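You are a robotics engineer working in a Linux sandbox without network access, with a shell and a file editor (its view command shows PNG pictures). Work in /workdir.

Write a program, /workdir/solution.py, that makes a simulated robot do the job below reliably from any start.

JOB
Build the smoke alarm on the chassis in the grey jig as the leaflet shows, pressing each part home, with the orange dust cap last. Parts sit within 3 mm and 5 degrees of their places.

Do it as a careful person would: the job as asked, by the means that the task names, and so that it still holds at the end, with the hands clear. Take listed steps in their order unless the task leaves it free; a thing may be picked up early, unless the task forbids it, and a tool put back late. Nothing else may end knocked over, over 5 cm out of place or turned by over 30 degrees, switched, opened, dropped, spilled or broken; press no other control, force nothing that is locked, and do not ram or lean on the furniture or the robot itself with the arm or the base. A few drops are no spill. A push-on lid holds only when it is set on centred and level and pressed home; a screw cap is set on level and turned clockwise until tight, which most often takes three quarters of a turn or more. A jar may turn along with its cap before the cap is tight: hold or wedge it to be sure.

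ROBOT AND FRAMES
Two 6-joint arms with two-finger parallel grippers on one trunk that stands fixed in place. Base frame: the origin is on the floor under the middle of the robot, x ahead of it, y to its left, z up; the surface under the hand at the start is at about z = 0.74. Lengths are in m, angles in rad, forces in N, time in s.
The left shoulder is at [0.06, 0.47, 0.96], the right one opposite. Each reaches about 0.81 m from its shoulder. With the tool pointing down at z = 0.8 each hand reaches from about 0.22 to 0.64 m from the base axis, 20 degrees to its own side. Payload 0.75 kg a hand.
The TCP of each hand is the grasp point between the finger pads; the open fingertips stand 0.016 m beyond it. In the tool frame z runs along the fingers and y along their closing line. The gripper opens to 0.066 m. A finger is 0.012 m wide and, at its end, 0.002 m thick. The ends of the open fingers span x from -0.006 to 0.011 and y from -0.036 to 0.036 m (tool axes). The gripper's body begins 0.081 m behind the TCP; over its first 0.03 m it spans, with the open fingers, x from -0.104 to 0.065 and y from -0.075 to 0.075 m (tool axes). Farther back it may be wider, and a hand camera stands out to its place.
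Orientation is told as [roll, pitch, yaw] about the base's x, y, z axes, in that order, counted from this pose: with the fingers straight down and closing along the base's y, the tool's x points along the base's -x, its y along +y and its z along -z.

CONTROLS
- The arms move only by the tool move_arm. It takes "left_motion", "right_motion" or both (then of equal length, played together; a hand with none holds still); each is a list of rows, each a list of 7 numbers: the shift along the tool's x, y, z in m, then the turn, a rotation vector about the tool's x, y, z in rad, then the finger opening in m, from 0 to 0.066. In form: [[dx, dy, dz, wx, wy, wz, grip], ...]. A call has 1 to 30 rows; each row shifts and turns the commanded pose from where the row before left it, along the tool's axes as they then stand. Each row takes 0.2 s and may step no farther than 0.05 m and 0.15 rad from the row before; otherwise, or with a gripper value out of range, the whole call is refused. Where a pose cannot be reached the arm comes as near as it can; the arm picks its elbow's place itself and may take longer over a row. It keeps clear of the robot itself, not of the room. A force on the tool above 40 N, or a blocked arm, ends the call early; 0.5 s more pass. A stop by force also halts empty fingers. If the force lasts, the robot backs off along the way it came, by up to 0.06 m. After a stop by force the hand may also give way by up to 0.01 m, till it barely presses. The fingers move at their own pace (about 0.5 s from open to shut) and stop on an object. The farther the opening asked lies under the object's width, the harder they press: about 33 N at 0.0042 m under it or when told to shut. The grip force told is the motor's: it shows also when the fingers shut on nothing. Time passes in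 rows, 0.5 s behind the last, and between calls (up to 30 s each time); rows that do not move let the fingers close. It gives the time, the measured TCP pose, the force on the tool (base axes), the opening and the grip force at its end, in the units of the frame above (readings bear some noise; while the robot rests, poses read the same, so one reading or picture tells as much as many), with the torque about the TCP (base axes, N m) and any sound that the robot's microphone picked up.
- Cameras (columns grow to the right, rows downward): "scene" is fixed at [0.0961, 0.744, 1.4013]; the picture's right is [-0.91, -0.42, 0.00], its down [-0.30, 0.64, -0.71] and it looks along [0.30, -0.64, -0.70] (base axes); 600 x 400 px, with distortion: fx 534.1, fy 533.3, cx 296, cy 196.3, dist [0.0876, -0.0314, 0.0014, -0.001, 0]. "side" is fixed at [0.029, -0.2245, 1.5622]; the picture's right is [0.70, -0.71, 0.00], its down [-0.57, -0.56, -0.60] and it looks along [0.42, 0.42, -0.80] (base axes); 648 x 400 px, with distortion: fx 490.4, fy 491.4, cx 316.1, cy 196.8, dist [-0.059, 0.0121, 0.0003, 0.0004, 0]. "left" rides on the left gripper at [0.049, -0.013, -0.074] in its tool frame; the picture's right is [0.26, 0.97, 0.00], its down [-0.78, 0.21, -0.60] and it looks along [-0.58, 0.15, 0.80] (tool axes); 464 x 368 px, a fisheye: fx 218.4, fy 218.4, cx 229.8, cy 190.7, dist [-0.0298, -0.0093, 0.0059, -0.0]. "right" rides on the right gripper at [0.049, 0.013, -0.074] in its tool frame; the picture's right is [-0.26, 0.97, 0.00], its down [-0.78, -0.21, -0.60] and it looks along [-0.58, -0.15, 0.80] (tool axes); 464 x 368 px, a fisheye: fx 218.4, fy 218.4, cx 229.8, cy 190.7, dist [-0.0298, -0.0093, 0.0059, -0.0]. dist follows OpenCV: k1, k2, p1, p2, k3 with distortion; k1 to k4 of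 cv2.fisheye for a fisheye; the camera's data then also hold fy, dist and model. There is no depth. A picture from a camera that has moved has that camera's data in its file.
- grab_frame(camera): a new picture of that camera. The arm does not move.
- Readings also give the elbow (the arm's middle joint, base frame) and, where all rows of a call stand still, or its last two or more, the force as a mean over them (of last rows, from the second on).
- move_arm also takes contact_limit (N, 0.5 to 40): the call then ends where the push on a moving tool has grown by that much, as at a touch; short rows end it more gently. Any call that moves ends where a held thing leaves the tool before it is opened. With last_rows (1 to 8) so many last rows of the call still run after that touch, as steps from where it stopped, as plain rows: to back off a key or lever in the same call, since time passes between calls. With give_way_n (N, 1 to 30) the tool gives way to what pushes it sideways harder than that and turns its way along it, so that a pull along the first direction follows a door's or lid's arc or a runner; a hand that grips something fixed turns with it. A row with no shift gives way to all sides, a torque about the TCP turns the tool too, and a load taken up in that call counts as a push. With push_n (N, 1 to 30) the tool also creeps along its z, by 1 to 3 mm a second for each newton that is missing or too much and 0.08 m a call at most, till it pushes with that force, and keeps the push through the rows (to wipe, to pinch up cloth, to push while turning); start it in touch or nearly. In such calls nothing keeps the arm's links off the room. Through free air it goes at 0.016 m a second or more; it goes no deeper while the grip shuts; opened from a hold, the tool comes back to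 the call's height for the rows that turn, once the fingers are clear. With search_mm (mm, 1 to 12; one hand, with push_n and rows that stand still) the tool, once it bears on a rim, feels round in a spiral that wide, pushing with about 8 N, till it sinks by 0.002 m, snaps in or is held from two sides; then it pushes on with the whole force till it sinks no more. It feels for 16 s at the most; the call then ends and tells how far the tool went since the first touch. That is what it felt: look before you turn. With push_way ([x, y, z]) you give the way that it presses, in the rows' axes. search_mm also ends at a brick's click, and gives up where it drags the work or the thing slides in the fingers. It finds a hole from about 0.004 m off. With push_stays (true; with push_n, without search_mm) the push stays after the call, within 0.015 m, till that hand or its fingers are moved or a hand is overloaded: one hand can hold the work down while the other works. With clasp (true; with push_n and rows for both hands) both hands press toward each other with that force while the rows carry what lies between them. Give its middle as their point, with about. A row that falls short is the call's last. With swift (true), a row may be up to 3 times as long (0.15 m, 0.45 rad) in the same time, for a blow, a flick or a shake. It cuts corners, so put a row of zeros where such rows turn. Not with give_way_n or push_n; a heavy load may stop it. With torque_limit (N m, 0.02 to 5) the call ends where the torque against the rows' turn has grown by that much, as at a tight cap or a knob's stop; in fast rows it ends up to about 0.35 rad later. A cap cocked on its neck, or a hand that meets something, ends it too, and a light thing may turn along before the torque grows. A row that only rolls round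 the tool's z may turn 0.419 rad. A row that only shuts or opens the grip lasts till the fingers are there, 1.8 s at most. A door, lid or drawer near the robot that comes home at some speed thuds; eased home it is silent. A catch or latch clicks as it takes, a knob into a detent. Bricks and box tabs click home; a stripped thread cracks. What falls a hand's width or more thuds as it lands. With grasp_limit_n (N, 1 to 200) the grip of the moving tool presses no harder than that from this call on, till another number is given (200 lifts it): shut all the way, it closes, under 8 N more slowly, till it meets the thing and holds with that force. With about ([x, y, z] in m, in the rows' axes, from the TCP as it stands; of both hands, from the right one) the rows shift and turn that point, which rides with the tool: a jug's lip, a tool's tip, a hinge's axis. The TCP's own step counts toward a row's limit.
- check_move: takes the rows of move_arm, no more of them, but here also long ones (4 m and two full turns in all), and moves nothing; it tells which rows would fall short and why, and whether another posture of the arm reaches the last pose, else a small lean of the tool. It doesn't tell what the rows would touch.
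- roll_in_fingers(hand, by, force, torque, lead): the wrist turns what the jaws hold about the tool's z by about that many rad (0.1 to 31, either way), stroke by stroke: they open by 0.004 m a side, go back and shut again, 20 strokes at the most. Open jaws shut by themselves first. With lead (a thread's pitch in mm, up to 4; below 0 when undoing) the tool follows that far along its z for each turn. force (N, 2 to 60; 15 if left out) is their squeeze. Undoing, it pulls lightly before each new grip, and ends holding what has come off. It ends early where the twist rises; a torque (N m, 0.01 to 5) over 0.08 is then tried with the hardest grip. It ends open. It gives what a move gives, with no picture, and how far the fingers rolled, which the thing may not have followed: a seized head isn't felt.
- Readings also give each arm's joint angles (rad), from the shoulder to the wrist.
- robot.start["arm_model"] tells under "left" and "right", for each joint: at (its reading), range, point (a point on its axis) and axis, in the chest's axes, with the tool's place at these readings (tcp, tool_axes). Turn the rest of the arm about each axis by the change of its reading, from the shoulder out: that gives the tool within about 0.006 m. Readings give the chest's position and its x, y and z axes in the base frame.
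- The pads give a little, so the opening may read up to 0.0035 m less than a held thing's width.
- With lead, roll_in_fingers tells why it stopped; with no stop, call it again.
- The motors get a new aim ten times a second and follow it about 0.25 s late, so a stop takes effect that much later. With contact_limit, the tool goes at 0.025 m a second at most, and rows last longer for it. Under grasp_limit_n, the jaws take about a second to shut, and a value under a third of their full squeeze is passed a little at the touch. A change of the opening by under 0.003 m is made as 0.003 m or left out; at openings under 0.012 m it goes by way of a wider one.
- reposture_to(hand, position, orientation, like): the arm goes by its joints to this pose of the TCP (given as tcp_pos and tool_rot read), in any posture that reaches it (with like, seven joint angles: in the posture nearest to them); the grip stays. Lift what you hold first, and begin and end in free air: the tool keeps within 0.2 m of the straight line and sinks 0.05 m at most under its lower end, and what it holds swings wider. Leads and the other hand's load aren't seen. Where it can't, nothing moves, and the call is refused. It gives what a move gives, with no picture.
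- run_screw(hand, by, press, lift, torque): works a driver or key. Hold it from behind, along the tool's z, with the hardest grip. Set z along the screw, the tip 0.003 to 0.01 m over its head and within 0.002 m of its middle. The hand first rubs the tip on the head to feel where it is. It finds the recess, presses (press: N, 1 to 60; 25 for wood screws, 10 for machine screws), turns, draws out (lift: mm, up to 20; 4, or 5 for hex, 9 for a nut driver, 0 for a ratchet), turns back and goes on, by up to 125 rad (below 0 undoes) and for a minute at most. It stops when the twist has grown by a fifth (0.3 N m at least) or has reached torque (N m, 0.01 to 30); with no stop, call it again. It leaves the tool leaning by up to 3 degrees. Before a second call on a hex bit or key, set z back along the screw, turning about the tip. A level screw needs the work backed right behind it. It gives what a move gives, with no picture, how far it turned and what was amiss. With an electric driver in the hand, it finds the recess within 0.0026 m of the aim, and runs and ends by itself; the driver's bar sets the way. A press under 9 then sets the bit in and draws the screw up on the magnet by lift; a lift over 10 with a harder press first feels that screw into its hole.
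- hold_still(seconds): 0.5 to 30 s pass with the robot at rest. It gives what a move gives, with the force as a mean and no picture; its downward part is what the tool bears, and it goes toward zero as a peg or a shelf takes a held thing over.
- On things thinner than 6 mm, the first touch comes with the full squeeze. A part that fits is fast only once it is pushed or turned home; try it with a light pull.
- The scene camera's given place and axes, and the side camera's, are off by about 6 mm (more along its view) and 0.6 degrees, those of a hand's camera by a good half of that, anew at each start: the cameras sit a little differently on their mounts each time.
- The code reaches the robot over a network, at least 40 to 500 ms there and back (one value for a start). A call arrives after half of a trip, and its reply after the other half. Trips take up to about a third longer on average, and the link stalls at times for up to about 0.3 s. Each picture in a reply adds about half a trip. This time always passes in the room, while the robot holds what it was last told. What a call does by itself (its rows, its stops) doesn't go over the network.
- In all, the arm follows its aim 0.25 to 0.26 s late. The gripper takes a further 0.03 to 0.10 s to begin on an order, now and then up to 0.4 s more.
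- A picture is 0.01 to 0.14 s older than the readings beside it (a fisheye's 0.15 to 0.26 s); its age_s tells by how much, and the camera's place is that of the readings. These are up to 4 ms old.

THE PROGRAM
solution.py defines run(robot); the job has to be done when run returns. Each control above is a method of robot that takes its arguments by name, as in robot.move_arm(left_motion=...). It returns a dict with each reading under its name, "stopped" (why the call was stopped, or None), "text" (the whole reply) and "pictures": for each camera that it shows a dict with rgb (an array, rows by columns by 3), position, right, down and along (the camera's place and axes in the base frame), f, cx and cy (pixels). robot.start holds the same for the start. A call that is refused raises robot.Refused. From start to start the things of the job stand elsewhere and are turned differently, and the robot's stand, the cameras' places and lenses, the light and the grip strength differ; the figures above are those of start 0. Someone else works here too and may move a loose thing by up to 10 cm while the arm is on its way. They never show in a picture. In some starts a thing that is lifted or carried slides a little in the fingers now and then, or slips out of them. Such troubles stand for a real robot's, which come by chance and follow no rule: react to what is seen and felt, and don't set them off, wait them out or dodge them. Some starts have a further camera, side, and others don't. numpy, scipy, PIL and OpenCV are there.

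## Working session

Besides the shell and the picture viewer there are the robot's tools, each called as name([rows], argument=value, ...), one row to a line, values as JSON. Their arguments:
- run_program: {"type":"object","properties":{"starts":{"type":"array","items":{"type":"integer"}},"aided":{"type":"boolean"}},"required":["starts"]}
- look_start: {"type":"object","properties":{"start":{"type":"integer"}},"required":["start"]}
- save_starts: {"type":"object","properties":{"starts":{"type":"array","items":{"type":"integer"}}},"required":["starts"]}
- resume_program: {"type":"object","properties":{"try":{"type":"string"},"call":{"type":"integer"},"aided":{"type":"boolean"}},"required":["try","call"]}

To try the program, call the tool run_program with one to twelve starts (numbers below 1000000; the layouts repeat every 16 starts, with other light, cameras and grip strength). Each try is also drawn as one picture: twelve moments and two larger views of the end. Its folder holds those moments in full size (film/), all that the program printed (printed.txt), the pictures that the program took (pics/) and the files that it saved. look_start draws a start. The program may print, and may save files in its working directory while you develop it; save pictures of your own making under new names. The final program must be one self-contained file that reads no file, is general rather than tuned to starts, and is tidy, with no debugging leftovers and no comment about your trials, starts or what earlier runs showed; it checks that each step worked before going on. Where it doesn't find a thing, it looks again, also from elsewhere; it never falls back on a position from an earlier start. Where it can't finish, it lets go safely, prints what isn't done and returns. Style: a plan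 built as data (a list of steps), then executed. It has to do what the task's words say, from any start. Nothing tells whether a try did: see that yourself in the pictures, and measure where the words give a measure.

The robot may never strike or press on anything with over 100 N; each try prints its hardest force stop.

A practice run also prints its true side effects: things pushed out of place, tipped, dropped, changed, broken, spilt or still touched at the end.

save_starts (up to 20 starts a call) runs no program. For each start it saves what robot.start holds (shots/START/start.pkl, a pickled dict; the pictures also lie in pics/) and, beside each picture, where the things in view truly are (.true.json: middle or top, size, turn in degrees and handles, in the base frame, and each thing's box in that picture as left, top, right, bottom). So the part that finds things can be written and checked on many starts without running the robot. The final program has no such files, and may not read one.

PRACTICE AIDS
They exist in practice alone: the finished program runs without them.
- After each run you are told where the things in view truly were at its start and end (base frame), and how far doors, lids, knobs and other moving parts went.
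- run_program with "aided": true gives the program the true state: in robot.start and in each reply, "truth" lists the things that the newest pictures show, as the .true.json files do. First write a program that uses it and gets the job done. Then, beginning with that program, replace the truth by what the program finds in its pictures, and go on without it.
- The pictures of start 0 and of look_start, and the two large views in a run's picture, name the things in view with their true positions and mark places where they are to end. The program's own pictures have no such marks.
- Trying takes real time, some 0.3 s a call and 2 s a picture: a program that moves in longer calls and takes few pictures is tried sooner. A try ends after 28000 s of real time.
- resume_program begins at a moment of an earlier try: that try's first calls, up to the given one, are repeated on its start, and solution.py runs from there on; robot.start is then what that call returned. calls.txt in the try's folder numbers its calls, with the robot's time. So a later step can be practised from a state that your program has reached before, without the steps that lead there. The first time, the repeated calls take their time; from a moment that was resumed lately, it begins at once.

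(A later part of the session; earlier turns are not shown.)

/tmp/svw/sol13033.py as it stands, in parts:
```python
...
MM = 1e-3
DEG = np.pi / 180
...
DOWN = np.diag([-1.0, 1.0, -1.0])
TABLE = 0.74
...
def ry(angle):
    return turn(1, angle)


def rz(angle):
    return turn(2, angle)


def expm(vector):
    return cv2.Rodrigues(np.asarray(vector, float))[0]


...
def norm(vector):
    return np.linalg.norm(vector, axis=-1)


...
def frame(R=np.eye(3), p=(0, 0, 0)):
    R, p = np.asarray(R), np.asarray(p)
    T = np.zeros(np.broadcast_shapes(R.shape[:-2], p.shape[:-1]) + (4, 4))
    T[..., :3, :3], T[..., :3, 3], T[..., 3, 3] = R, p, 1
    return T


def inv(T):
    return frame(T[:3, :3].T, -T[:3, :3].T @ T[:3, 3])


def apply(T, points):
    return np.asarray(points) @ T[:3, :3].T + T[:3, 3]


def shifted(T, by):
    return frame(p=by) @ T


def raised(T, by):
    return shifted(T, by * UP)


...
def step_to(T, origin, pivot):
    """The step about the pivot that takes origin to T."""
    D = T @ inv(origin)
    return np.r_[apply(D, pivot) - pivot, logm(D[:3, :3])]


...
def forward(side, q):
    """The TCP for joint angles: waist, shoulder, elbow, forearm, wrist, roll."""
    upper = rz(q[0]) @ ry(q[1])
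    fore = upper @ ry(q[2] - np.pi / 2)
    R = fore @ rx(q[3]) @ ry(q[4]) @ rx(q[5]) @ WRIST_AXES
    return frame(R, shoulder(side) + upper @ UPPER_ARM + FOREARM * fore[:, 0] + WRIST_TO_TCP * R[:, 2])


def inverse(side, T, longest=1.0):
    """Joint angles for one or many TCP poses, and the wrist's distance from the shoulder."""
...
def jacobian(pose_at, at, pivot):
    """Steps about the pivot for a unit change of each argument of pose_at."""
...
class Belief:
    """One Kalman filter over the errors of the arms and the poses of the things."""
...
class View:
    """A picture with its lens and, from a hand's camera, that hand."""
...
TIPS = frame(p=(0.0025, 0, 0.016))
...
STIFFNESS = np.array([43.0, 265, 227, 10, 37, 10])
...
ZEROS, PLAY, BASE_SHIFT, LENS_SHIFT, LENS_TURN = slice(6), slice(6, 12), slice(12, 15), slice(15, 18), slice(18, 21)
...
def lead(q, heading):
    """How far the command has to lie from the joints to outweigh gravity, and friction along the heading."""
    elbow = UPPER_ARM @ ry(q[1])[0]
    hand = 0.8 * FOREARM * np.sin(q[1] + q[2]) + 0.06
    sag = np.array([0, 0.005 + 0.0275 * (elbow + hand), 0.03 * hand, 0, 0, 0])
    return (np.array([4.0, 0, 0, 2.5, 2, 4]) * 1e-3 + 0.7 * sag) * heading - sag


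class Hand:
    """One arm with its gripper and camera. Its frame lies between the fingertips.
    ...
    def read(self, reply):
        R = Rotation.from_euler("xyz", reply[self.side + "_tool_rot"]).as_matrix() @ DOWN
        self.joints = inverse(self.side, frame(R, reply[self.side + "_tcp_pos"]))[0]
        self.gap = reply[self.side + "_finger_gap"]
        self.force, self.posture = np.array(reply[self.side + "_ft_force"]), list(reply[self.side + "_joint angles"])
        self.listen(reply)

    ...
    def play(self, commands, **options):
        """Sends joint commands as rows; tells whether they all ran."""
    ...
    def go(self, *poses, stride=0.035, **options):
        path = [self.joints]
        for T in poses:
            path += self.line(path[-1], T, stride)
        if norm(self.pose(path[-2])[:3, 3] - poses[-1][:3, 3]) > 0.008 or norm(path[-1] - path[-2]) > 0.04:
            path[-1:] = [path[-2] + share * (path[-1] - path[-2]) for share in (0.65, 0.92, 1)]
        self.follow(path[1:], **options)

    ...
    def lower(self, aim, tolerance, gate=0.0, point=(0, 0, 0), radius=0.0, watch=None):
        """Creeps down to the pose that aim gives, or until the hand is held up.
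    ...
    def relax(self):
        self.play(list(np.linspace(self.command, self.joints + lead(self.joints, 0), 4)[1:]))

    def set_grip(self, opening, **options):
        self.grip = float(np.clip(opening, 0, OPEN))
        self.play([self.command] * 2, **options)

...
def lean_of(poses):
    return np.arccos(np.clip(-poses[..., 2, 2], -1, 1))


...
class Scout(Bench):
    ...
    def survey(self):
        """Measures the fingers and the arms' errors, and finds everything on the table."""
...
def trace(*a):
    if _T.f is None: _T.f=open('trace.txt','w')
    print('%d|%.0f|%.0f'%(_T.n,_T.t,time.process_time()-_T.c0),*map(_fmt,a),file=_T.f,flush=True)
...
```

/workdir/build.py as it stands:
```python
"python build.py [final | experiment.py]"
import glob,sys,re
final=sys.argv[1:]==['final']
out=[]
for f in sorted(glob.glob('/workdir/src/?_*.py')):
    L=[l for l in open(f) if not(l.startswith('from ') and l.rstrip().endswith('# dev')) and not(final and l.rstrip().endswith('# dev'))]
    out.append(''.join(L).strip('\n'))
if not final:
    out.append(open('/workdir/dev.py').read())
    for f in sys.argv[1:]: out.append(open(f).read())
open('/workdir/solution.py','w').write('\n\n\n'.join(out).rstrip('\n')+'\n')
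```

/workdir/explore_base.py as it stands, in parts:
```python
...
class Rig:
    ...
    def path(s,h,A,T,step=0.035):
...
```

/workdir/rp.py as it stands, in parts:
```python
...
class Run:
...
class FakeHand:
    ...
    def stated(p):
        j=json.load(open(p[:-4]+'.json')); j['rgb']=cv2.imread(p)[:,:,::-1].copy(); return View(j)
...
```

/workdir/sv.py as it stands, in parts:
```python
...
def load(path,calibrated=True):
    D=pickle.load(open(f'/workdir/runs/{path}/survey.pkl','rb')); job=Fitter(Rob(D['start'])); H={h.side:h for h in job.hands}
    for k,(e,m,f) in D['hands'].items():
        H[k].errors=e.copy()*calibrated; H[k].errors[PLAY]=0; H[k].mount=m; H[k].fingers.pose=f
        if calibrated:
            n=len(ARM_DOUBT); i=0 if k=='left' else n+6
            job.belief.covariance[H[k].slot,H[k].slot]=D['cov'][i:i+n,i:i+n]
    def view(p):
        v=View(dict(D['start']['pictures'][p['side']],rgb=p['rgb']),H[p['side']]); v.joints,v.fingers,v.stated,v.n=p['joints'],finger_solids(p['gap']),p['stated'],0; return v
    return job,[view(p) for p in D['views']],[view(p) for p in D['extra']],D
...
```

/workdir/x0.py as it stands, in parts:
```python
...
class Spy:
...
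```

```bash
cd /workdir; cat > t65.py <<'E'
from rp import *
import re
for d in sorted(glob.glob(sys.argv[1])):
    name=d.split('/')[-1]
    R=Run(name); L=open(f'{d}/trace.txt').read().split('\n')
    def J(n):
        p=R.F[n-1]; j=json.load(open(p[:-4]+'.json')); j['rgb']=np.zeros((368,464,3)); side='left' if 'left' in p else 'right'
        st=json.load(open(f'{d}/pics/000_{side}.json')) if os.path.exists(f'{d}/pics/000_{side}.json') else None
        S=View(j).stated
        sg=-1 if side=='left' else 1
        r=np.array([[-0.26*sg,0.97,0],[-0.78,-0.21*sg,-0.6],[-0.58,-0.15*sg,0.8]]).T
        mount=frame(Rotation.from_matrix(r).as_matrix(),(0.049,0.013*sg,-0.074))
        return side,inverse(side,S@inv(mount))[0]
    force=None
    for i,l in enumerate(L):
        if ' press ' in l: force=l.split()[2]
        if ' seek ' in l: force='seek'
        if ' DEPTH' in l and any(w in L[i+1] for w in sys.argv[2:]):
            n=int(l.split('|')[0]); side,a=J(n-1); _,b=J(n)
            if force=='seek': continue
            pose=lambda q:forward(side,q)@TIPS
            pt=apply(pose(a),(0,0,0.004)); Jm=jacobian(pose,a,pt)
            strain=-float(force)*Jm[2]/STIFFNESS
            print(name[-2:],L[i+1].split()[3][:4],force,side[0],'lean %2.0f'%(lean_of(pose(a))/DEG),'strain',(strain*1e3).round().astype(int),'dq',((b-a)*1e3).round().astype(int),'d',(step_to(pose(b),pose(a),pt)/np.r_[[MM]*3,[DEG]*3]).round(1),l.split()[-1][0])
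E
python t65.py 'runs/029_*' sensor emitter horn
```

```text
42 sens 13 l lean 21 strain [  0  31  19 -77  15   0] dq [ 14   5 -17 -50  18   2] d [-0.9  1.1 -0.7 -1.5  2.2  1.8] T
42 emit 13 l lean 23 strain [  0  31  20 -81  17   0] dq [ 14  -7   8 -47  -5  -4] d [-1.1  1.5 -1.2 -2.   1.9  1.7] T
42 [519 13 l lean 31 strain [  0  32  21  43  34   0] dq [-6  1 -5 37  5 -9] d [ 0.1  0.2  0.1  1.2 -1.  -0.9] F
42 [519 20 l lean 30 strain [  0  49  33  58  53   0] dq [-7  4  2 48  9 -2] d [-2.2  3.3 -5.4  2.3 -1.  -1.6] T
43 sens 13 l lean  4 strain [  0  27  16  18   0   0] dq [ 0  4 -4 -1  3  2] d [-0.3  0.  -1.2  0.1  0.2 -0.1] T
43 emit 13 l lean  5 strain [  0  28  17  24   2   0] dq [ -3 -11  25  10 -21  -4] d [-1.   1.3 -1.1  0.2 -0.6 -0. ] T
43 [469 13 l lean 13 strain [  0  28  17 -60   5   0] dq [ 17  -8  12 -52 -15   3] d [-0.6 -0.2 -0.6 -2.3  1.8  1.7] T
44 sens 13 l lean  2 strain [ 0 28 16 -9  1  0] dq [ 1  0  1 -5  0  1] d [-0.3 -0.1 -0.1 -0.2  0.2  0.1] F
44 sens 20 l lean  2 strain [  0  43  25 -12   2   0] dq [  2   9 -16  -6  14   0] d [ 0.4 -0.2 -0.3 -0.   0.5  0.2] T
44 emit 13 l lean  5 strain [ 0 28 17 -7  6  0] dq [  2   5 -16  -7  14   0] d [ 0.5 -0.9  1.3 -0.2  0.4  0.2] F
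44 emit 20 l lean  8 strain [  0  44  27 -13  15   0] dq [ 1  2 -3 -3  7  0] d [-0.7  0.5 -0.2  0.   0.3  0.1] F
44 emit 27 l lean  8 strain [  0  60  37 -15  20   0] dq [  2   3   1 -11   1   1] d [-1.3  0.2 -2.  -0.3  0.6  0.3] F
45 sens 13 l lean  2 strain [ 0 28 16 -7 -3  0] dq [ 0  3 -2 -2  6  0] d [-1.1  0.6 -1.   0.1  0.4  0. ] F
45 sens 20 l lean  3 strain [  0  42  24 -11  -6   0] dq [ 1  3 -1 -5 -2  0] d [ 0.1 -0.4 -1.1 -0.2  0.1  0.2] T
45 emit 13 l lean  3 strain [ 0 28 17 -9  2  0] dq [ 1 -2  7 -1 -6 -6] d [ 0.1  0.7 -0.6 -0.1 -0.1  0.4] T
45 [520 13 l lean  7 strain [ 0 29 18 -4  8  0] dq [ 0 -1  2  0 -2  0] d [ 0.1  0.   0.3 -0.  -0.1  0. ] F
45 [519 20 l lean 10 strain [  0  44  28   2  19   0] dq [-3  1  3  3  2  0] d [-1.7  0.  -1.4  0.3  0.1 -0.2] T
46 sens 13 l lean 23 strain [  0  31  19  84  15   0] dq [-14  -3  -4  54  -1   1] d [ 0.4  0.5  0.3  2.  -2.2 -1.9] F
46 sens 20 l lean 21 strain [   0   47   30  112   26    0] dq [-22   0  -9  76   2   1] d [-0.5 -0.3 -0.9  2.9 -2.9 -2.8] T
46 emit 13 l lean 26 strain [  0  31  20 -87  19   0] dq [ 14   0 -11 -59  13  -1] d [-1.3  1.1 -0.4 -2.   2.4  2.2] F
46 emit 20 l lean 24 strain [   0   48   31 -118   30    0] dq [ 19   1 -16 -73  15   3] d [-0.2  1.1  0.1 -2.6  2.8  2.6] F
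46 emit 27 l lean 21 strain [   0   65   42 -129   43   -1] dq [ 23   1 -13 -83  11  -1] d [-0.4  0.6 -0.3 -3.1  3.2  2.9] F
46 emit 13 l lean 23 strain [  0  31  20 -85  17   0] dq [ 18  -2   0 -60  -3   4] d [-0.2  1.1 -1.8 -2.3  2.3  1.7] T
46 [516 13 r lean 27 strain [  0  33  22   1  34   0] dq [-2 -6  1  9 12  2] d [-0.9 -1.2  2.9  0.1  0.7 -0.4] F
46 [512 20 r lean 26 strain [ 0 50 34 -2 51  0] dq [-3  1 15  6 12  4] d [-4.3 -5.9 -7.8 -0.9  1.5 -0.5] F
46 [505 27 r lean 25 strain [ 0 67 44 -5 65  0] dq [-7 11 16 16 31  0] d [ -7.6 -10.8 -15.2  -1.8   2.9  -0.7] F
46 [519 13 r lean 29 strain [  0  33  22 -13  37   0] dq [ 0  2 -1 -1 14  0] d [-1.7 -2.2 -2.5 -0.6  0.6  0. ] T
47 sens 13 l lean  3 strain [  0  27  16 -18   0   0] dq [ 0  0  0  1  0 -1] d [ 0.1  0.2 -0.   0.  -0.   0. ] F
47 sens 20 l lean  3 strain [  0  42  25 -28   0   0] dq [ 3  0  5 -7 -7  0] d [ 0.   0.2 -1.3 -0.3  0.2  0.3] T
47 emit 13 l lean 25 strain [  0  28  18 -69  15   0] dq [ 12  -1   0 -46  -5   7] d [-0.5  0.9 -1.4 -1.6  1.5  1.7] T
47 [471 13 l lean  5 strain [  0  29  17 -11   6   0] dq [ 1  1 -1  0 -4  4] d [ 0.8 -0.5 -0.2 -0.1 -0.1 -0.2] F
47 [470 20 l lean  6 strain [  0  44  27 -16   9   0] dq [ 0  1  1  1  0  3] d [-0.4  0.2 -1.   0.1  0.  -0.2] T
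48 sens 13 l lean 20 strain [  0  27  17  74   8   0] dq [-15   0 -15  59  11  -5] d [ 0.4  0.   1.   2.3 -1.6 -2.5] F
48 sens 20 l lean 18 strain [  0  42  26  99  15   0] dq [-23   0 -10  78   1 -18] d [ 0.5 -0.1 -0.3  3.  -2.2 -2.5] F
48 sens 27 l lean 15 strain [   0   57   36  104   23    0] dq [-22   0  -9  74   4 -16] d [ 0.3  0.1  0.2  2.9 -2.  -2.5] F
48 emit 13 l lean  4 strain [  0  28  17 -11   3   0] dq [ -1   5 -11   5  13   6] d [ 0.1  0.4  0.5  0.4  0.1 -0.4] T
48 [520 13 l lean  7 strain [ 0 29 18 -4  8  0] dq [ 0  3 -5 -2 10  0] d [-1.3  0.4 -0.4  0.2  0.4  0. ] T
49 sens 13 l lean  6 strain [  0  27  16 -31  -3   0] dq [ 2  3 -7 -9  8  0] d [-0.7 -0.1  0.3 -0.2  0.5  0.3] F
49 sens 20 l lean  6 strain [  0  42  24 -44  -5   0] dq [  6   6  -6 -13   4   0] d [ 0.2  0.5 -1.6 -0.4  0.7  0.6] T
49 emit 13 l lean  4 strain [  0  28  17 -14   2   0] dq [-1  0  4  3 -3  0] d [-0.6  0.5 -1.1  0.2 -0.1 -0.1] T
49 [470 13 l lean  6 strain [  0  29  17 -14   6   0] dq [ 0 -1  6  0 -7  0] d [-0.3  0.  -1.4 -0.1 -0.1 -0. ] T
50 sens 13 l lean 18 strain [  0  31  19  58  14   0] dq [-10   0  -7  33   1   6] d [ 0.8 -0.7  1.3  1.  -1.7 -1.3] F
50 emit 13 r lean 20 strain [  0  31  19  71  16   0] dq [-13  -6  10  40 -11   2] d [-0.2 -1.1 -1.3  1.7  1.6 -1.4] T
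50 [470 13 r lean 16 strain [  0  29  19 -17  19   0] dq [  5  -1   1 -22   3   2] d [-0.4 -1.  -0.3 -0.9 -0.7  0.7] F
54 sens 13 l lean  2 strain [ 0 27 16  5 -3  0] dq [-1 -2  8  2 -3  0] d [-1.   0.9 -0.8  0.2  0.1 -0. ] F
54 sens 20 l lean  2 strain [ 0 42 24  7 -5  0] dq [ -2  -5  13   6 -12   0] d [-0.3  0.6 -1.2  0.1 -0.4 -0.2] T
54 emit 13 l lean  2 strain [ 0 28 16  7 -4  0] dq [  0   5 -11   3  10  -4] d [ 0.4  0.3  0.2  0.3  0.1  0.2] F
54 emit 20 l lean  3 strain [ 0 43 24 10 -6  0] dq [-1  1  3  3  0 -1] d [-0.7  0.8 -1.5  0.3  0.1 -0. ] T
54 [471 13 l lean  6 strain [ 0 29 17 -1  7  0] dq [-1  9 -9  1  9  0] d [-0.7  0.3 -2.6  0.4  0.3 -0.1] F
54 [470 20 l lean  5 strain [ 0 44 26 -2 10  0] dq [-1  8 -9  3  9  0] d [-0.3  0.5 -1.9  0.4  0.2 -0.1] T
55 sens 13 l lean  8 strain [ 0 27 16 39 -3  0] dq [ -1  12 -14   9   8  -1] d [ 0.9  0.6 -3.   0.6 -0.  -0.2] F
55 sens 20 l lean  8 strain [ 0 42 24 56 -5  0] dq [ -4   9 -39  15  30  -1] d [ 3.3 -1.6  5.5  0.6 -0.5 -0.6] F
55 sens 13 l lean  8 strain [ 0 27 16 38 -3  0] dq [ -3  -2   5  11 -11  -2] d [ 1.4 -0.1 -0.5  0.2 -0.8 -0.2] F
55 sens 20 l lean  7 strain [ 0 42 24 54 -4  0] dq [ -5  -8  14  13 -13  -2] d [-0.2  0.3 -0.1  0.3 -0.8 -0.3] F
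55 sens 27 l lean  6 strain [ 0 57 33 66 -5  0] dq [-3 -2  4  8 -4 -4] d [-0.  -0.  -0.2  0.3 -0.4 -0.1] F
55 emit 13 l lean  8 strain [ 0 28 16 38 -1  0] dq [-2  6 -9  6 10  0] d [-0.6  0.3 -0.9  0.5  0.1 -0.3] T
55 [471 13 l lean  8 strain [  0  28  17  33   5   0] dq [-2 -2  8  5 -9  0] d [-0.3  0.3 -1.5  0.1 -0.3 -0.1] T
56 sens 13 r lean 18 strain [  0  30  19  64  12   0] dq [-12  -2   2  38  -3   2] d [-0.6 -0.6 -1.2  1.6  1.4 -1.4] T
56 emit 13 r lean 22 strain [  0  30  19  81  14   0] dq [-16  -5   2  57  -5  -3] d [-0.5 -0.3 -0.2  2.4  1.9 -1.8] F
56 emit 20 r lean 19 strain [   0   47   29  106   23    0] dq [-21   1  -8  73   2  -9] d [-0.2 -0.1 -1.2  2.8  2.6 -2.1] T
56 [520 13 r lean 10 strain [  0  29  18  11  12   0] dq [ 1  2 -5 -4  4  2] d [ 0.2  0.2  0.1 -0.2 -0.1  0. ] F
56 [519 20 r lean 10 strain [  0  45  28  18  19   0] dq [-1  0  1  1  2  1] d [-0.4 -0.6 -0.5 -0.   0.2 -0.1] T
```

```bash
cd /workdir; cat > t66.py <<'E'
from rp import *
import re
rows=[]
for d in sorted(glob.glob('runs/029_*')):
    name=d.split('/')[-1]
    R=Run(name); L=open(f'{d}/trace.txt').read().split('\n'); S0=pickle.load(open(d+'/survey.pkl','rb'))
    def J(n):
        p=R.F[n-1]; j=json.load(open(p[:-4]+'.json')); j['rgb']=np.zeros((368,464,3)); side='left' if 'left' in p else 'right'
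        e,mount,fp=S0['hands'][side]
        return side,inverse(side,View(j).stated@inv(mount))[0],e,mount,fp
    force=None
    for i,l in enumerate(L):
        if ' press ' in l: force=l.split()[2]; Fr=l[l.index('['):]
        if ' seek ' in l: force='seek'
        if ' DEPTH' in l and force!='seek':
            n=int(l.split('|')[0]); side,a,e,mount,fp=J(n-1); b=J(n)[1]
            pose=lambda q:shifted(forward(side,q+e[ZEROS]+e[PLAY])@mount@frame(expm(e[LENS_TURN]),e[LENS_SHIFT]),e[BASE_SHIFT])@fp
            pt=apply(pose(a),(0,0,0.006)); Jm=jacobian(pose,a,pt)
            strain=-float(force)*Jm[2]/STIFFNESS
            rows.append((name,L[i+1].split()[3][:5],float(force),lean_of(pose(a))/DEG,strain,b-a,Jm,Fr,a))
pickle.dump(rows,open('press.pkl','wb'))
for r in sorted(rows,key=lambda r:abs(r[4][3]))[::-1][:70:2]:
    name,w,f,lean,s,dq,Jm,Fr,a=r
    print(name[-2:],w,f,'lean %2.0f'%lean,'s',(s*1e3).round().astype(int)[1:5],'dq',(dq*1e3).round().astype(int)[:5],'ratio %.2f'%(dq[3]/s[3]),Fr,a[3:5])
E
python t66.py
```

```text
46 senso 20.0 lean 22 s [  47   30  127   23] dq [-22   0  -9  76   2] ratio 0.60 [-3.9 -3 19.4] [-0.32  0.98]
46 emitt 27.0 lean 19 s [  64   41 -114   40] dq [ 23   1 -13 -83  11] ratio 0.72 [8.8 -3.3 22.9] [ 0.27  0.97]
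48 senso 20.0 lean 19 s [  42   26  112   14] dq [-23   0 -10  77   1] ratio 0.69 [0.9 -5.3 17.4] [-0.32  0.9 ]
47 plung 8.0 lean 45 s [  15    7 -106  -19] dq [ 16  -5 -23 -59   4] ratio 0.55 [1.1 4.7 18.2] [ 0.76  1.47]
55 chamb 27.0 lean 28 s [ 57  38  94  51] dq [-2  8 -3 78 21] ratio 0.84 [8.2 -8.2 19.2] [-0.58  0.48]
48 scree 8.0 lean 31 s [17 10 83 -5] dq [-14  -4  -2  48  -7] ratio 0.58 [-1.9 -2.4 14.3] [-0.54  1.16]
42 emitt 13.0 lean 23 s [ 31  20 -82  17] dq [ 14  -7   8 -47  -5] ratio 0.58 [9.4 -6.3 14.9] [ 0.34  1.04]
46 emitt 13.0 lean 24 s [ 31  20 -81  18] dq [ 14   0 -11 -59  13] ratio 0.72 [1.5 2.5 16.2] [ 0.4   0.94]
46 emitt 13.0 lean 21 s [ 31  20 -78  16] dq [ 18  -2  -1 -60  -3] ratio 0.77 [7 -3.6 12.3] [ 0.35  1.04]
43 [469 13.0 lean 16 s [ 28  17 -76   1] dq [ 17  -8  12 -52 -16] ratio 0.68 [5.8 -2.2 15.8] [ 0.24  1.14]
55 plung 8.0 lean 30 s [ 15   8 -75 -13] dq [ 17  -4  -8 -47  -3] ratio 0.62 [1.3 4.3 12.1] [ 0.36  1.42]
46 chamb 20.0 lean 37 s [ 52  35 -75  61] dq [  3  -2  -3 -48  20] ratio 0.65 [5.4 6.1 21.7] [ 0.37  0.53]
42 chamb 20.0 lean 23 s [ 47  31  72  37] dq [-16  -1  -1  57  -2] ratio 0.78 [2.5 -5.1 17.5] [-0.25  0.83]
55 cap 8.0 lean 24 s [ 17   9 -70  -6] dq [ 15   7 -10 -38   4] ratio 0.54 [-3.7 8.1 10.5] [ 0.31  1.4 ]
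47 emitt 13.0 lean 23 s [ 28  18 -65  15] dq [ 12  -1   0 -46  -5] ratio 0.72 [3.6 -2.6 14] [ 0.46  0.73]
42 [519 20.0 lean 30 s [ 49  33  59  53] dq [-7  4  2 48  9] ratio 0.82 [8.5 -9.1 15.8] [-0.26  0.63]
46 [518 13.0 lean 17 s [ 30  19 -54  14] dq [ 10   7  -7 -37  24] ratio 0.68 [-0.2 3.5 12.1] [ 0.28  1.  ]
46 scree 8.0 lean 37 s [ 19  13  53  12] dq [-6  0 -2 27  1] ratio 0.52 [-1.5 0.1 11.3] [-0.68  0.55]
50 senso 13.0 lean 17 s [ 31  19  51  15] dq [-10  -1  -7  33   1] ratio 0.64 [-1.4 -1.4 12.4] [-0.24  1.12]
46 chamb 13.0 lean 36 s [ 34  23 -49  39] dq [  0  -1  -9 -29  30] ratio 0.59 [1.7 2.8 14.6] [ 0.36  0.56]
55 chamb 13.0 lean 23 s [ 27  18  46  21] dq [-2  1 -8 35 23] ratio 0.75 [-0.1 -2.4 13.5] [-0.46  0.63]
42 [519 13.0 lean 31 s [ 32  21  44  34] dq [-6  0 -5 37  5] ratio 0.85 [6.8 -8.2 13] [-0.3   0.62]
49 chamb 13.0 lean 16 s [ 27  17  41  14] dq [-7  1 -1 26  6] ratio 0.64 [0.8 -2.3 12.9] [-0.19  0.8 ]
56 [521 8.0 lean 38 s [ 21  15 -41  25] dq [  3   7 -10 -30  20] ratio 0.73 [0 1.2 9.1] [ 0.35  0.65]
54 plung 8.0 lean 37 s [ 21  14  39  24] dq [-8 -1 -3 41  0] ratio 1.05 [3.7 5 11.5] [-0.39  0.68]
45 chamb 13.0 lean 17 s [ 28  18  38  17] dq [-7 -1  2 31  4] ratio 0.80 [5.7 -4 16.6] [-0.2   0.82]
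56 [519 13.0 lean 17 s [ 31  20  36  21] dq [ -9   1  14  27 -16] ratio 0.76 [10.3 6.7 9.4] [-0.15  1.08]
49 cap 8.0 lean 11 s [ 17  10 -33  -2] dq [  8   1  -1 -27  -1] ratio 0.81 [0.3 1 10.4] [ 0.24  1.3 ]
54 chamb 27.0 lean  4 s [ 58  35  30  10] dq [-6 -1  8 19 -9] ratio 0.63 [6.9 -7.5 25.5] [-0.04  1.18]
54 chamb 20.0 lean  4 s [ 43  26  27   8] dq [-3  1  0 12  0] ratio 0.44 [4.9 -5.9 21.8] [-0.05  1.17]
56 chamb 13.0 lean 16 s [ 31  19 -26  18] dq [  3   0   2 -13  -2] ratio 0.51 [-1.4 0.4 16.2] [ 0.1   1.05]
47 cap 8.0 lean  8 s [ 17  10 -24  -1] dq [  6   4  -7 -18   8] ratio 0.76 [-3.1 4.1 9.4] [ 0.18  1.29]
49 senso 20.0 lean  5 s [ 42  24 -22  -9] dq [  6   6  -6 -13   4] ratio 0.60 [2.5 -1.2 22.2] [ 0.1   1.29]
50 plung 8.0 lean 14 s [ 18  12  22   9] dq [-6 -4  6 18  5] ratio 0.81 [3.3 2.8 10.3] [-0.19  1.03]
45 chamb 13.0 lean  7 s [ 28  17  19   7] dq [ -3   6 -17  11  14] ratio 0.58 [-5.1 2.9 15.3] [-0.07  1.11]
```

```bash
cd /workdir; python - <<'E'
import json,glob
for s in (0,8,9):
    T={}
    for f in glob.glob(f'shots/{s}/pics/*.true.json')+glob.glob(f'shots/{s}/*.true.json'):
        j=json.load(open(f)); j=j if isinstance(j,list) else j.get('things',j)
        for t in j: T[t['name']]=t
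    print(s,[(k.split()[-1],[round(x,2) for x in v['centre'][:2]]) for k,v in T.items() if 'centre' in v])
E
cat > x8.py <<'E'
def run(robot):
    robot=Spy(robot); log=[]
    B=Belief(); hand=Hand(robot,B,'left'); last={}
    read=hand.read
    def rd(reply):
        read(reply); last['M']=np.array(reply['left_wrist_torque']); last['q']=reply['left_joint angles']
    hand.read=rd
    pts=np.array([t['centre'][:2] for t in robot.truth.values() if 'centre' in t])
    cand=np.array([(x,y) for x in np.arange(0.33,0.5,0.01) for y in np.arange(0.0,0.45,0.01)])
    spot=cand[norm(cand[:,None]-pts).min(1).argmax()]; trace('spot',spot,norm(spot-pts).min())
    def note(tag): log.append((tag,hand.command.copy(),hand.joints.copy(),hand.force.copy(),last['M'].copy(),last['q']))
    hand.set_grip(0)
    for spin,lean in ((0,-20),(90,20),(90,-20)):
        R=rz(spin*DEG)@ry(lean*DEG)@DOWN@rz(spin*DEG)
        aim=lambda h:frame(R,(*spot,TABLE+h))
        hand.go(aim(0.09),still=2); hand.go(aim(0.03),stride=0.01,still=2); note('free')
        hand.lower(lambda:aim(-0.03),0.01,0.03); note('touch'); hand.relax(); note('relaxed')
        q0=hand.joints.copy()
        strain=-20*jacobian(hand.pose,hand.joints,hand.pose()[:3,3])[2]/np.array([43.0,265,227,45,80,10])
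        end=q0+lead(q0,np.tanh(strain/0.01))+strain
        hand.play(list(np.linspace(hand.command,end,9)[1:])+[end]*3); note('press')
        for j,a in ((3,0.03),(3,-0.03),(4,0.015),(4,-0.015),(0,0.03),(0,-0.03)):
            c=end+np.eye(6)[j]*a
            hand.play(list(np.linspace(hand.command,c,4)[1:])+[c]*3); note(f'j{j}')
        hand.relax(); hand.go(raised(hand.pose(),0.06),stride=0.01,free=False)
    pickle.dump(log,open('log.pkl','wb'))
E
python build.py x0.py x8.py
```

```text
0 [('screen', [0.49, -0.07]), ('plunger', [0.56, 0.25]), ('pipe', [0.42, -0.07]), ('board', [0.34, 0.33]), ('emitter', [0.64, 0.13]), ('sensor', [0.62, 0.02]), ('cell', [0.41, 0.13]), ('horn', [0.35, 0.07]), ('chamber', [0.32, 0.13]), ('cover', [0.56, 0.33]), ('cap', [0.45, 0.29]), ('rest', [0.32, 0.31]), ('chassis', [0.52, 0.14]), ('holder', [0.45, -0.04]), ('gun', [0.47, 0.51]), ('leaflet', [0.77, 0.14])]
8 [('screen', [0.63, -0.16]), ('plunger', [0.4, -0.09]), ('pipe', [0.42, -0.23]), ('board', [0.31, -0.04]), ('emitter', [0.39, -0.04]), ('sensor', [0.3, -0.21]), ('cell', [0.38, -0.31]), ('horn', [0.33, -0.14]), ('chamber', [0.41, 0.02]), ('cover', [0.58, 0.12]), ('cap', [0.4, 0.1]), ('holder', [0.46, -0.2]), ('rest', [0.33, 0.07]), ('chassis', [0.52, -0.06]), ('battery', [0.57, -0.57]), ('board', [0.47, -0.61])]
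9 [('screen', [0.36, -0.3]), ('plunger', [0.43, 0.07]), ('pipe', [0.41, -0.25]), ('board', [0.35, -0.03]), ('emitter', [0.37, -0.13]), ('sensor', [0.43, -0.31]), ('cell', [0.69, -0.22]), ('horn', [0.33, -0.19]), ('chamber', [0.29, -0.13]), ('cover', [0.52, 0.13]), ('cap', [0.34, 0.19]), ('holder', [0.44, -0.21]), ('rest', [0.33, 0.07]), ('chassis', [0.52, -0.06]), ('board', [0.47, -0.61]), ('rest', [0.47, -0.61])]
```

run_program(starts=[8,9], aided=true)

```text
start 8: the program crashed; ended at 31 s after 22 calls; force stops 1, the hardest at 47 N; side effects: none; picture: runs/030_start8/film.png
truly, at the start (base frame, m): insect screen middle [0.632, -0.163, 0.749], turned 74.0 degrees; test plunger middle [0.397, -0.093, 0.756], turned -58.0 degrees; red light pipe middle [0.422, -0.23, 0.761], turned 84.0 degrees; small circuit board middle [0.307, -0.042, 0.747], turned -97.0 degrees; blue light emitter middle [0.387, -0.035, 0.744], turned 148.0 degrees; yellow light sensor middle [0.299, -0.206, 0.744], turned 99.0 degrees; lithium cell middle [0.38, -0.313, 0.748], turned 89.0 degrees; brass horn middle [0.326, -0.136, 0.748], turned 85.0 degrees; smoke chamber middle [0.414, 0.022, 0.753], turned 180.0 degrees; alarm cover middle [0.577, 0.119, 0.764], turned 178.0 degrees; orange dust cap middle [0.395, 0.096, 0.75], turned -74.0 degrees; pink parts holder middle [0.455, -0.202, 0.747], turned -96.0 degrees; pink board rest middle [0.325, 0.07, 0.747], turned -90.0 degrees; alarm chassis middle [0.52, -0.06, 0.758], turned -90.0 degrees; standby battery middle [0.575, -0.57, 0.771], turned -88.0 degrees; main circuit board middle [0.465, -0.615, 0.769], turned -90.0 degrees
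truly, at the end (base frame, m): insect screen middle [0.632, -0.163, 0.749], turned 74.0 degrees; test plunger middle [0.397, -0.093, 0.756], turned -58.0 degrees; red light pipe middle [0.422, -0.23, 0.761], turned 84.0 degrees; small circuit board middle [0.307, -0.042, 0.747], turned -97.0 degrees; blue light emitter middle [0.387, -0.035, 0.744], turned 148.0 degrees; yellow light sensor middle [0.299, -0.206, 0.744], turned 99.0 degrees; lithium cell middle [0.38, -0.313, 0.748], turned 89.0 degrees; brass horn middle [0.326, -0.136, 0.748], turned 85.0 degrees; smoke chamber middle [0.414, 0.022, 0.753], turned 180.0 degrees; alarm cover middle [0.577, 0.119, 0.764], turned 178.0 degrees; orange dust cap middle [0.395, 0.096, 0.75], turned -74.0 degrees; brown shipping carton right bottom flap middle [0.338, 0.54, 0.745], turned to -0.0 degrees (shut 90.0, open 0.0); brown shipping carton back bottom flap middle [0.334, 0.575, 0.752], turned to 0.0 degrees (shut 90.0, open 0.0); brown shipping carton right wall middle [0.44, 0.54, 0.745], turned to 2.0 degrees (shut 90.0, open 0.0); brown shipping carton back wall middle [0.44, 0.575, 0.752], turned to 178.0 degrees (shut 90.0, open 0.0); red tape gun middle [0.474, 0.312, 0.769], turned 5.0 degrees
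truly, parts that move: brown shipping carton right bottom flap turns from 90 (shut) to 0 (open) degrees: -0 at the start, -0 to -0 on the way, -0 at the end; brown shipping carton back bottom flap turns from 90 (shut) to 0 (open) degrees: 0 at the start, 0 to 0 on the way, 0 at the end; brown shipping carton right wall turns from 90 (shut) to 0 (open) degrees: 2 at the start, 2 to 2 on the way, 2 at the end; brown shipping carton back wall turns from 90 (shut) to 0 (open) degrees: 178 at the start, 178 to 178 on the way, 178 at the end
Traceback (most recent call last):
  File "solution.py", line 2397, in run
    hand.lower(lambda:aim(-0.03),0.01,0.03); note('touch'); hand.relax(); note('relaxed')
    ~~~~~~~~~~^^^^^^^^^^^^^^^^^^^^^^^^^^^^^
  File "solution.py", line 1234, in lower
    raise Setback(self.stopped or "a pose was out of reach")
<run_path>.Setback: stopped in row 2 (left hand): the force on the tool passed its limit at 47 N (the readings are from after the stop); the commanded pose is now the measured one

start 9: the program ran to its end; ended at 142 s after 103 calls; force stops 0; side effects: none; picture: runs/030_start9/film.png
truly, at the start (base frame, m): insect screen middle [0.358, -0.296, 0.752], turned 130.0 degrees; test plunger middle [0.426, 0.066, 0.756], turned -115.0 degrees; red light pipe middle [0.41, -0.246, 0.761], turned 90.0 degrees; small circuit board middle [0.346, -0.025, 0.747], turned 162.0 degrees; blue light emitter middle [0.372, -0.126, 0.744], turned 142.0 degrees; yellow light sensor middle [0.429, -0.307, 0.744], turned -55.0 degrees; lithium cell middle [0.685, -0.217, 0.748], turned 77.0 degrees; brass horn middle [0.329, -0.19, 0.753], turned 12.0 degrees; smoke chamber middle [0.288, -0.134, 0.753], turned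 174.0 degrees; alarm cover middle [0.522, 0.134, 0.764], turned 64.0 degrees; orange dust cap middle [0.338, 0.19, 0.75], turned -178.0 degrees; pink parts holder middle [0.44, -0.215, 0.747], turned -90.0 degrees; pink board rest middle [0.325, 0.07, 0.747], turned -90.0 degrees; alarm chassis middle [0.52, -0.06, 0.758], turned -90.0 degrees; main circuit board middle [0.465, -0.615, 0.769], turned -90.0 degrees; dark board rest middle [0.465, -0.615, 0.747], turned -90.0 degrees
truly, at the end (base frame, m): insect screen middle [0.358, -0.296, 0.752], turned 130.0 degrees; test plunger middle [0.426, 0.066, 0.756], turned -115.0 degrees; red light pipe middle [0.41, -0.246, 0.761], turned 90.0 degrees; small circuit board middle [0.346, -0.025, 0.747], turned 162.0 degrees; blue light emitter middle [0.372, -0.126, 0.744], turned 142.0 degrees; yellow light sensor middle [0.429, -0.307, 0.744], turned -55.0 degrees; lithium cell middle [0.685, -0.217, 0.748], turned 77.0 degrees; brass horn middle [0.329, -0.19, 0.753], turned 12.0 degrees; smoke chamber middle [0.288, -0.134, 0.753], turned 174.0 degrees; alarm cover middle [0.522, 0.134, 0.764], turned 64.0 degrees; orange dust cap middle [0.338, 0.19, 0.75], turned -178.0 degrees; red tape gun middle [0.474, 0.312, 0.769], turned 5.0 degrees; brown shipping carton right wall middle [0.44, 0.54, 0.745], turned to 2.0 degrees (shut 90.0, open 0.0); brown shipping carton back wall middle [0.44, 0.575, 0.752], turned to 178.0 degrees (shut 90.0, open 0.0); brown shipping carton back top flap middle [0.546, 0.575, 0.752], turned to 0.0 degrees (shut 90.0, open 0.0); brown shipping carton right bottom flap middle [0.338, 0.54, 0.745], turned to -0.0 degrees (shut 90.0, open 0.0)
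truly, parts that move: brown shipping carton right wall turns from 90 (shut) to 0 (open) degrees: 2 at the start, 2 to 2 on the way, 2 at the end; brown shipping carton back wall turns from 90 (shut) to 0 (open) degrees: 178 at the start, 178 to 178 on the way, 178 at the end; brown shipping carton back top flap turns from 90 (shut) to 0 (open) degrees: 0 at the start, 0 to 0 on the way, 0 at the end; brown shipping carton right bottom flap turns from 90 (shut) to 0 (open) degrees: -0 at the start, -0 to -0 on the way, -0 at the end
```

```bash
cd /workdir; grep spot runs/030_start9/trace.txt; cat > t67.py <<'E'
from rp import *
L=pickle.load(open('runs/030_start9/log.pkl','rb'))
prev=None
for tag,c,q,F,M,qr in L:
    T=forward('left',q); J=jacobian(lambda q:forward('left',q),q,T[:3,3]); tau=-J.T@np.r_[F,M]
    d=c-q-lead(q,0)
    print('%-7s'%tag,'defl',(d*1e3).round().astype(int),'tau',tau,'F',F,'K',(tau/d).round()[[0,3,4]], 'tip',(apply(T,(0,0,.016))*1e3).round())
E
python t67.py
```

```text
0|0|0 spot [0.49 0.44] 0.29
free    defl [ 4 11  4  3 -2 -4] tau [-0.3   1.18  0.99 -0.09  0.24 -0.04] F [ 1.1  0.7  2.6] K [ -76.  -38. -122.] tip [ 493.  440.  772.]
touch   defl [  2  39 -10  14  -7 -11] tau [-0.03  7.75 -0.01  0.02 -1.04  0.02] F [-12.2   0.8  25.1] K [-12.   2. 147.] tip [ 492.  441.  742.]
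relaxed defl [ 0  2 -3  8  2 -9] tau [-0.33  1.43  0.93 -0.03  0.15  0.01] F [ 0.8  0.7  3.5] K [798.  -4.  79.] tip [ 492.  441.  743.]
press   defl [-2 44 20  3 30 -4] tau [ 0.35  8.57  6.92 -0.08  2.39 -0.02] F [ 6.9 -1.3 17. ] K [-231.  -25.   79.] tip [ 492.  441.  743.]
j3      defl [  0  45  19  23  30 -20] tau [ 0.06  8.45  6.88  0.01  2.41  0.09] F [ 6.9 -0.8 16.6] K [-2710.     1.    81.] tip [ 492.  441.  743.]
j3      defl [ -5  45  21   2  26 -10] tau [-0.36  8.01  5.8  -0.21  2.15 -0.11] F [  4.    0.8  16.2] K [ 74. -97.  83.] tip [ 491.  441.  743.]
j4      defl [-1 45 21 -6 42 11] tau [ 0.16  9.22  7.7  -0.1   2.83 -0.01] F [ 7.9 -0.9 17.5] K [-239.   18.   68.] tip [ 491.  441.  743.]
j4      defl [  0  44  21 -17  11  23] tau [-0.52  8.95  4.97 -0.11  1.4   0.  ] F [  0.5   1.2  21. ] K [-1273.     7.   125.] tip [ 492.  441.  742.]
j0      defl [29 44 19 -9 30 14] tau [ 2.21  9.25  7.35  0.12  2.67 -0.01] F [ 6.7 -5.6 18.5] K [ 75. -13.  88.] tip [ 492.  441.  742.]
j0      defl [-31  45  19  -6  30   5] tau [-2.31  8.62  5.97 -0.4   2.02 -0.08] F [  3.9   5.3  17.9] K [ 76.  63.  68.] tip [ 492.  441.  743.]
free    defl [-4 12  5 -3 -2  4] tau [ 0.16  0.98  0.37  0.2  -0.21  0.05] F [-0.2 -0.4  2.6] K [-40. -80. 107.] tip [ 494.  440.  770.]
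touch   defl [ -5  31   4  -6 -23  10] tau [-0.17  6.19 -0.33  0.11 -2.46  0.05] F [-10.1   1.   19.6] K [ 38. -18. 107.] tip [ 493.  439.  740.]
relaxed defl [ 0 -1  3 -3 -5  3] tau [ 0.14  1.2  -0.1   0.07 -0.47 -0.02] F [-2.2 -0.2  3.7] K [372. -24.  88.] tip [ 493.  439.  740.]
press   defl [ 1 45 21 23 -8  1] tau [ 0.06  9.43  4.58  1.31 -0.68  0.15] F [ 1.1 -0.4 22. ] K [ 91.  57.  86.] tip [ 493.  440.  740.]
j3      defl [ 6 45 24 36 -7  1] tau [ 1.09 10.09  3.7   1.64 -1.45  0.24] F [-2.8 -2.9 25.1] K [ 169.   45.  196.] tip [ 493.  440.  740.]
j3      defl [ -3  41  25   2 -15   0] tau [-0.4   8.95  3.09  0.56 -1.27 -0.15] F [-3.5  1.5 22.5] K [ 122.  341.   82.] tip [ 493.  439.  740.]
j4      defl [ 0 42 27 23 -1  5] tau [ 0.36 10.05  5.41  1.49 -0.29  0.02] F [ 2.5 -1.1 22.2] K [-893.   66.  263.] tip [ 493.  439.  740.]
j4      defl [  2  44  22  20 -22   4] tau [ 0.05 11.18  4.21  1.21 -1.66  0.05] F [-2.5  0.2 28.1] K [ 24.  62.  77.] tip [ 493.  440.  740.]
j0      defl [31 45 21 22 -8  2] tau [ 2.08  9.21  3.79  1.54 -1.29 -0.09] F [-1.  -4.5 22.3] K [  67.   71.  171.] tip [ 493.  439.  740.]
j0      defl [-28  45  22  19  -8   2] tau [-2.34 10.7   4.37  0.59 -0.87  0.18] F [-2.1  5.2 26.1] K [  83.   32.  108.] tip [ 493.  440.  740.]
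free    defl [-4 12  5  3 -2 -4] tau [ 0.14  1.12  0.83 -0.17  0.05 -0.05] F [ 1.1 -0.4  2.4] K [-36. -66. -23.] tip [ 492.  440.  769.]
touch   defl [  0  32   2   3 -29  -9] tau [-0.06  5.91 -0.46 -0.21 -2.6  -0.14] F [-9.8  1.1 19. ] K [481. -82.  89.] tip [ 490.  440.  741.]
relaxed defl [ 1  0  1 -1 -3 -1] tau [ 0.23 -0.2  -0.39  0.15 -0.07  0.03] F [-1.3 -0.4 -0.2] K [ 183. -160.   24.] tip [ 490.  440.  741.]
press   defl [ -1  44  22 -24 -13  -1] tau [-0.32  8.87  4.06 -1.26 -0.84 -0.12] F [  0.6   0.9  20.9] K [ 569.   52.   66.] tip [ 490.  441.  741.]
j3      defl [  4  43  20  -6 -12   0] tau [ 0.53 10.01  5.52 -0.59 -0.02  0.03] F [ 3.  -1.7 22. ] K [ 144.  104.    2.] tip [ 490.  440.  741.]
j3      defl [ -9  46  22 -34 -10  -1] tau [-0.66  9.63  5.51 -1.67 -0.28 -0.14] F [  4.5   1.4  21.1] K [ 77.  49.  29.] tip [ 490.  441.  741.]
j4      defl [ -3  44  22 -19   2  -1] tau [ 0.27  8.58  4.95 -0.95  0.04  0.01] F [ 3.3 -0.9 18.4] K [-104.   50.   20.] tip [ 490.  441.  741.]
j4      defl [ -2  45  20 -21 -25   0] tau [-0.14 10.57  5.28 -1.39 -0.88 -0.06] F [  2.4   0.   24.6] K [ 61.  67.  36.] tip [ 490.  441.  741.]
j0      defl [ 25  45  21 -14  -9   0] tau [ 2.19 10.37  6.01 -0.61  0.11 -0.06] F [ 3.5 -5.4 22.6] K [ 88.  43. -11.] tip [ 490.  441.  741.]
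j0      defl [-28  44  20 -31 -13   0] tau [-2.24  8.37  4.13 -1.82 -0.82 -0.06] F [  2.6   5.1  19.2] K [ 80.  58.  65.] tip [ 490.  440.  741.]
```

```bash
cd /workdir; cat >> t67.py <<'E'
D=[];TT=[]
for tag,c,q,F,M,qr in L:
    T=forward('left',q); J=jacobian(lambda q:forward('left',q),q,T[:3,3]); TT.append(-J.T@np.r_[F,M]); D.append(c-q-lead(q,0))
D=np.array(D);TT=np.array(TT)
for j in range(6):
    A=np.c_[D[:,j],np.ones(len(D))]; x=np.linalg.lstsq(A,TT[:,j],rcond=None)[0]; print(j,x,(A@x-TT[:,j]).std())
E
python t67.py | tail -6; grep -h "creep" -A1 runs/029_start4[589]/trace.txt | grep -B1 -E "OFFSET|fit " | grep creep | tail -5; python - <<'E'
import re,glob
for d in sorted(glob.glob('/workdir/runs/029_start4[3789]')):
    L=open(d+'/trace.txt').read().split('\n')
    for i,l in enumerate(L):
        if 'DESCEND' in l:
            j=i+1; last=None
            while j<len(L) and ' press ' not in L[j] and ' mv ' not in L[j]:
                if 'creep' in L[j]: last=L[j]
                j+=1
            print(d[-2:],L[i-1].split()[2:4],last[last.index('creep'):])
E
```

```text
0 [ 76.54   0.04] 0.29592763210041473
1 [215.81  -0.24] 0.9172415963859047
2 [ 219.6     0.34] 1.4106237888756024
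3 [45.95 -0.03] 0.387228937071265
4 [ 76.4    0.03] 0.44432787282413794
5 [ 1.08 -0.01] 0.09032940099208055
341|1557|225     creep 12 [-1.4 1.3 22.5] 0.3 lag [-0.6 -1.8 2.7] [-2.4 3 0.4]
342|1559|226     creep 14 [0 0.4 22.2] 0.29 lag [-0.2 -2.7 2.6] [-7.4 7.6 0.3]
343|1562|226     creep 16 [0.6 0 20.4] 0.13 lag [-1.6 -1.2 1.7] [2.4 -1.9 1.7]
344|1564|227     creep 18 [1.6 -1 20.8] 0.12 lag [-2 -0.8 1.1] [-1.8 2 1.9]
345|1578|227     creep 31 [2.6 -0.9 2.8] -0.04 lag [-3.7 -0.3 -8.4] [-1.9 0.8 7.4]
43 ['circuit', 'board'] creep 30 [1 -1.1 4.9] 0.13 lag [-3.7 1.3 -8] [-4.2 3 7.5]
43 ['yellow', 'sensor'] creep 27 [0.4 -0.9 4.4] 0.05 lag [-3.6 2.4 -8.6] [-8.8 5.9 8.4]
43 ['blue', 'emitter'] creep 26 [1.4 -0.4 4.3] -0.08 lag [0.3 0.6 -8.3] [1 -0.8 12.9]
43 ['cell', '[469'] creep 22 [1.2 -0.7 4.4] 0.06 lag [-4.4 0.5 -8.8] [-1.3 1.3 8.7]
43 ['horn', '[469'] creep 31 [-0.1 -0.5 4.3] 0.12 lag [1.4 1.3 -8.4] [-4.3 5.4 10.6]
43 ['smoke', 'chamber'] creep 22 [0.7 -1 4.8] 0.17 lag [-4.9 0.2 -8.7] [3.4 -2.5 10.7]
43 ['insect', 'screen'] creep 32 [1.7 2.7 4.1] -0.13 lag [-4.4 0.4 -8.8] [-5.5 -6.7 8.4]
43 ['light', 'pipe'] creep 24 [2.3 -1.3 5.8] 0.18 lag [-4.8 -1.1 -8.6] [-3.1 3.7 12.1]
43 ['test', 'plunger'] creep 27 [1.1 -0.8 3.1] -0.05 lag [0.1 3.4 -9] [-2.2 2.7 13.1]
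43 ['cover', '[470'] creep 33 [1.3 -0.4 5.1] -0.01 lag [-2.6 -0.9 -8.8] [-6.2 4.5 10.1]
43 ['dust', 'cap'] creep 40 [1.5 -1.2 6.9] 0.31 lag [-3.4 -1.7 -8] [-2 0.9 8.7]
47 ['circuit', 'board'] creep 28 [1.1 -1.4 4.4] 0.01 lag [0.2 2.9 -8.1] [-1.5 2.1 11]
47 ['yellow', 'sensor'] creep 27 [0.3 -0.9 3.9] -0.16 lag [-2.4 0.4 -8.3] [-4.3 3.9 8.5]
47 ['blue', 'emitter'] creep 27 [1.2 0 4.5] -0.12 lag [-7.8 0.3 -8.9] [-2.6 3.2 7]
47 ['cell', '[470'] creep 26 [1.3 -0.5 2.1] -0.21 lag [0.6 1.4 -9.5] [-1.8 2.6 9.7]
47 ['horn', '[469'] creep 24 [0.7 -0 4.3] -0.13 lag [-4.1 1 -8.2] [-5.8 6.6 6.4]
47 ['smoke', 'chamber'] creep 26 [0.5 -1 8] 0.21 lag [-2.1 2.7 -8.6] [-6 5 13.2]
47 ['insect', 'screen'] creep 24 [1.2 -0.6 5.1] 0.01 lag [-2.8 -0.7 -8.8] [-6.5 3.2 8.8]
47 ['light', 'pipe'] creep 34 [0.3 -0.4 -0.3] -0.15 lag [-1.5 3 1.8] [-1.5 -2.7 2]
47 ['test', 'plunger'] creep 30 [0.6 -0.2 5.6] 0.01 lag [-0.3 4.1 -8.4] [-4.7 7.1 7.5]
47 ['cover', '[469'] creep 36 [1.8 -1 3.2] -0.07 lag [-2 3.7 -9] [1.4 -0.1 10.9]
47 ['dust', 'cap'] creep 37 [0.9 -1.3 4.9] 0.15 lag [-3.3 0.6 -9.4] [-0.6 0.9 8.3]
48 ['circuit', 'board'] creep 27 [0.5 -0.7 3.7] -0.04 lag [1.2 3.8 -8.4] [-8.4 4.9 10.2]
48 ['yellow', 'sensor'] creep 28 [0.3 -1.3 5] 0.09 lag [0.7 4.5 -8.3] [-3.8 2.4 8.1]
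48 ['blue', 'emitter'] creep 29 [0.7 -0.2 5] -0.04 lag [-4.5 0.5 -8.5] [-5.5 4.2 5.3]
48 ['cell', '[521'] creep 28 [0.6 -0.7 3.4] 0.12 lag [0.6 1.2 -9.6] [-6.2 4.5 13.9]
48 ['horn', '[522'] creep 27 [1.3 -0.6 3.7] -0.03 lag [-4.1 0.9 -8.4] [1.5 -0.8 13]
48 ['smoke', 'chamber'] creep 30 [0.3 -0.7 4.6] 0.32 lag [-2.4 0.6 -8.6] [-3.9 2.4 10.5]
48 ['insect', 'screen'] creep 26 [0.8 -1.9 3.9] -0.21 lag [0.1 3.1 -10.2] [-8.3 6.4 11.2]
48 ['light', 'pipe'] creep 31 [0.8 -1.2 1.8] 0.13 lag [-1.9 5.1 -8] [-2.2 0.7 6.3]
48 ['test', 'plunger'] creep 27 [1.3 -0.6 2.8] 0.31 lag [0.6 1.8 -9.1] [-5.2 3.7 16]
48 ['cover', '[521'] creep 32 [0.6 -0.8 3.7] -0.08 lag [-0.2 3.1 -8.7] [-6.2 4.1 9]
48 ['dust', 'cap'] creep 28 [1.6 -0.2 5.5] -0.26 lag [-0.3 2.2 -8.3] [-2.9 4 12.3]
49 ['circuit', 'board'] creep 29 [1.2 -1.1 5.3] -0.22 lag [-1.2 2.1 -8.3] [0.8 0 11.3]
49 ['yellow', 'sensor'] creep 24 [0.8 -0.7 4.1] 0.01 lag [-2.2 4.6 -8] [-0.5 0.7 8.2]
49 ['blue', 'emitter'] creep 25 [0.8 -0.3 4.2] 0 lag [-3.9 -0.3 -8.3] [3.6 -3.2 10.9]
49 ['cell', '[469'] creep 24 [0.8 -0.5 7.7] -0.1 lag [-3.1 0.9 -8.6] [-2.3 0.9 8.7]
49 ['horn', '[471'] creep 24 [1.3 -0.3 4.3] 0.05 lag [-5.2 2.9 -9.3] [-1.9 1.1 5.9]
49 ['smoke', 'chamber'] creep 30 [0.8 -1.2 4.8] -0.08 lag [-2.5 1.1 -8.5] [-3.1 2.1 12.4]
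49 ['insect', 'screen'] creep 42 [1.9 -2.9 3.5] -0.2 lag [-2.5 1.2 -11.4] [-4.3 5.3 14.2]
49 ['light', 'pipe'] creep 25 [0.7 -1.2 4.8] 0.16 lag [-2 4.8 -9.8] [-3.4 5.4 11.3]
49 ['test', 'plunger'] creep 39 [0.6 -1 3.9] -0.07 lag [1.5 2.5 -8.2] [-3.3 3.2 12.7]
49 ['cover', '[470'] creep 29 [0.9 -1.2 4.1] -0.08 lag [-2.8 1.1 -8.8] [-3.4 2.6 7.6]
49 ['dust', 'cap'] creep 31 [2.6 -0.9 2.8] -0.04 lag [-3.7 -0.3 -8.4] [-1.9 0.8 7.4]
```

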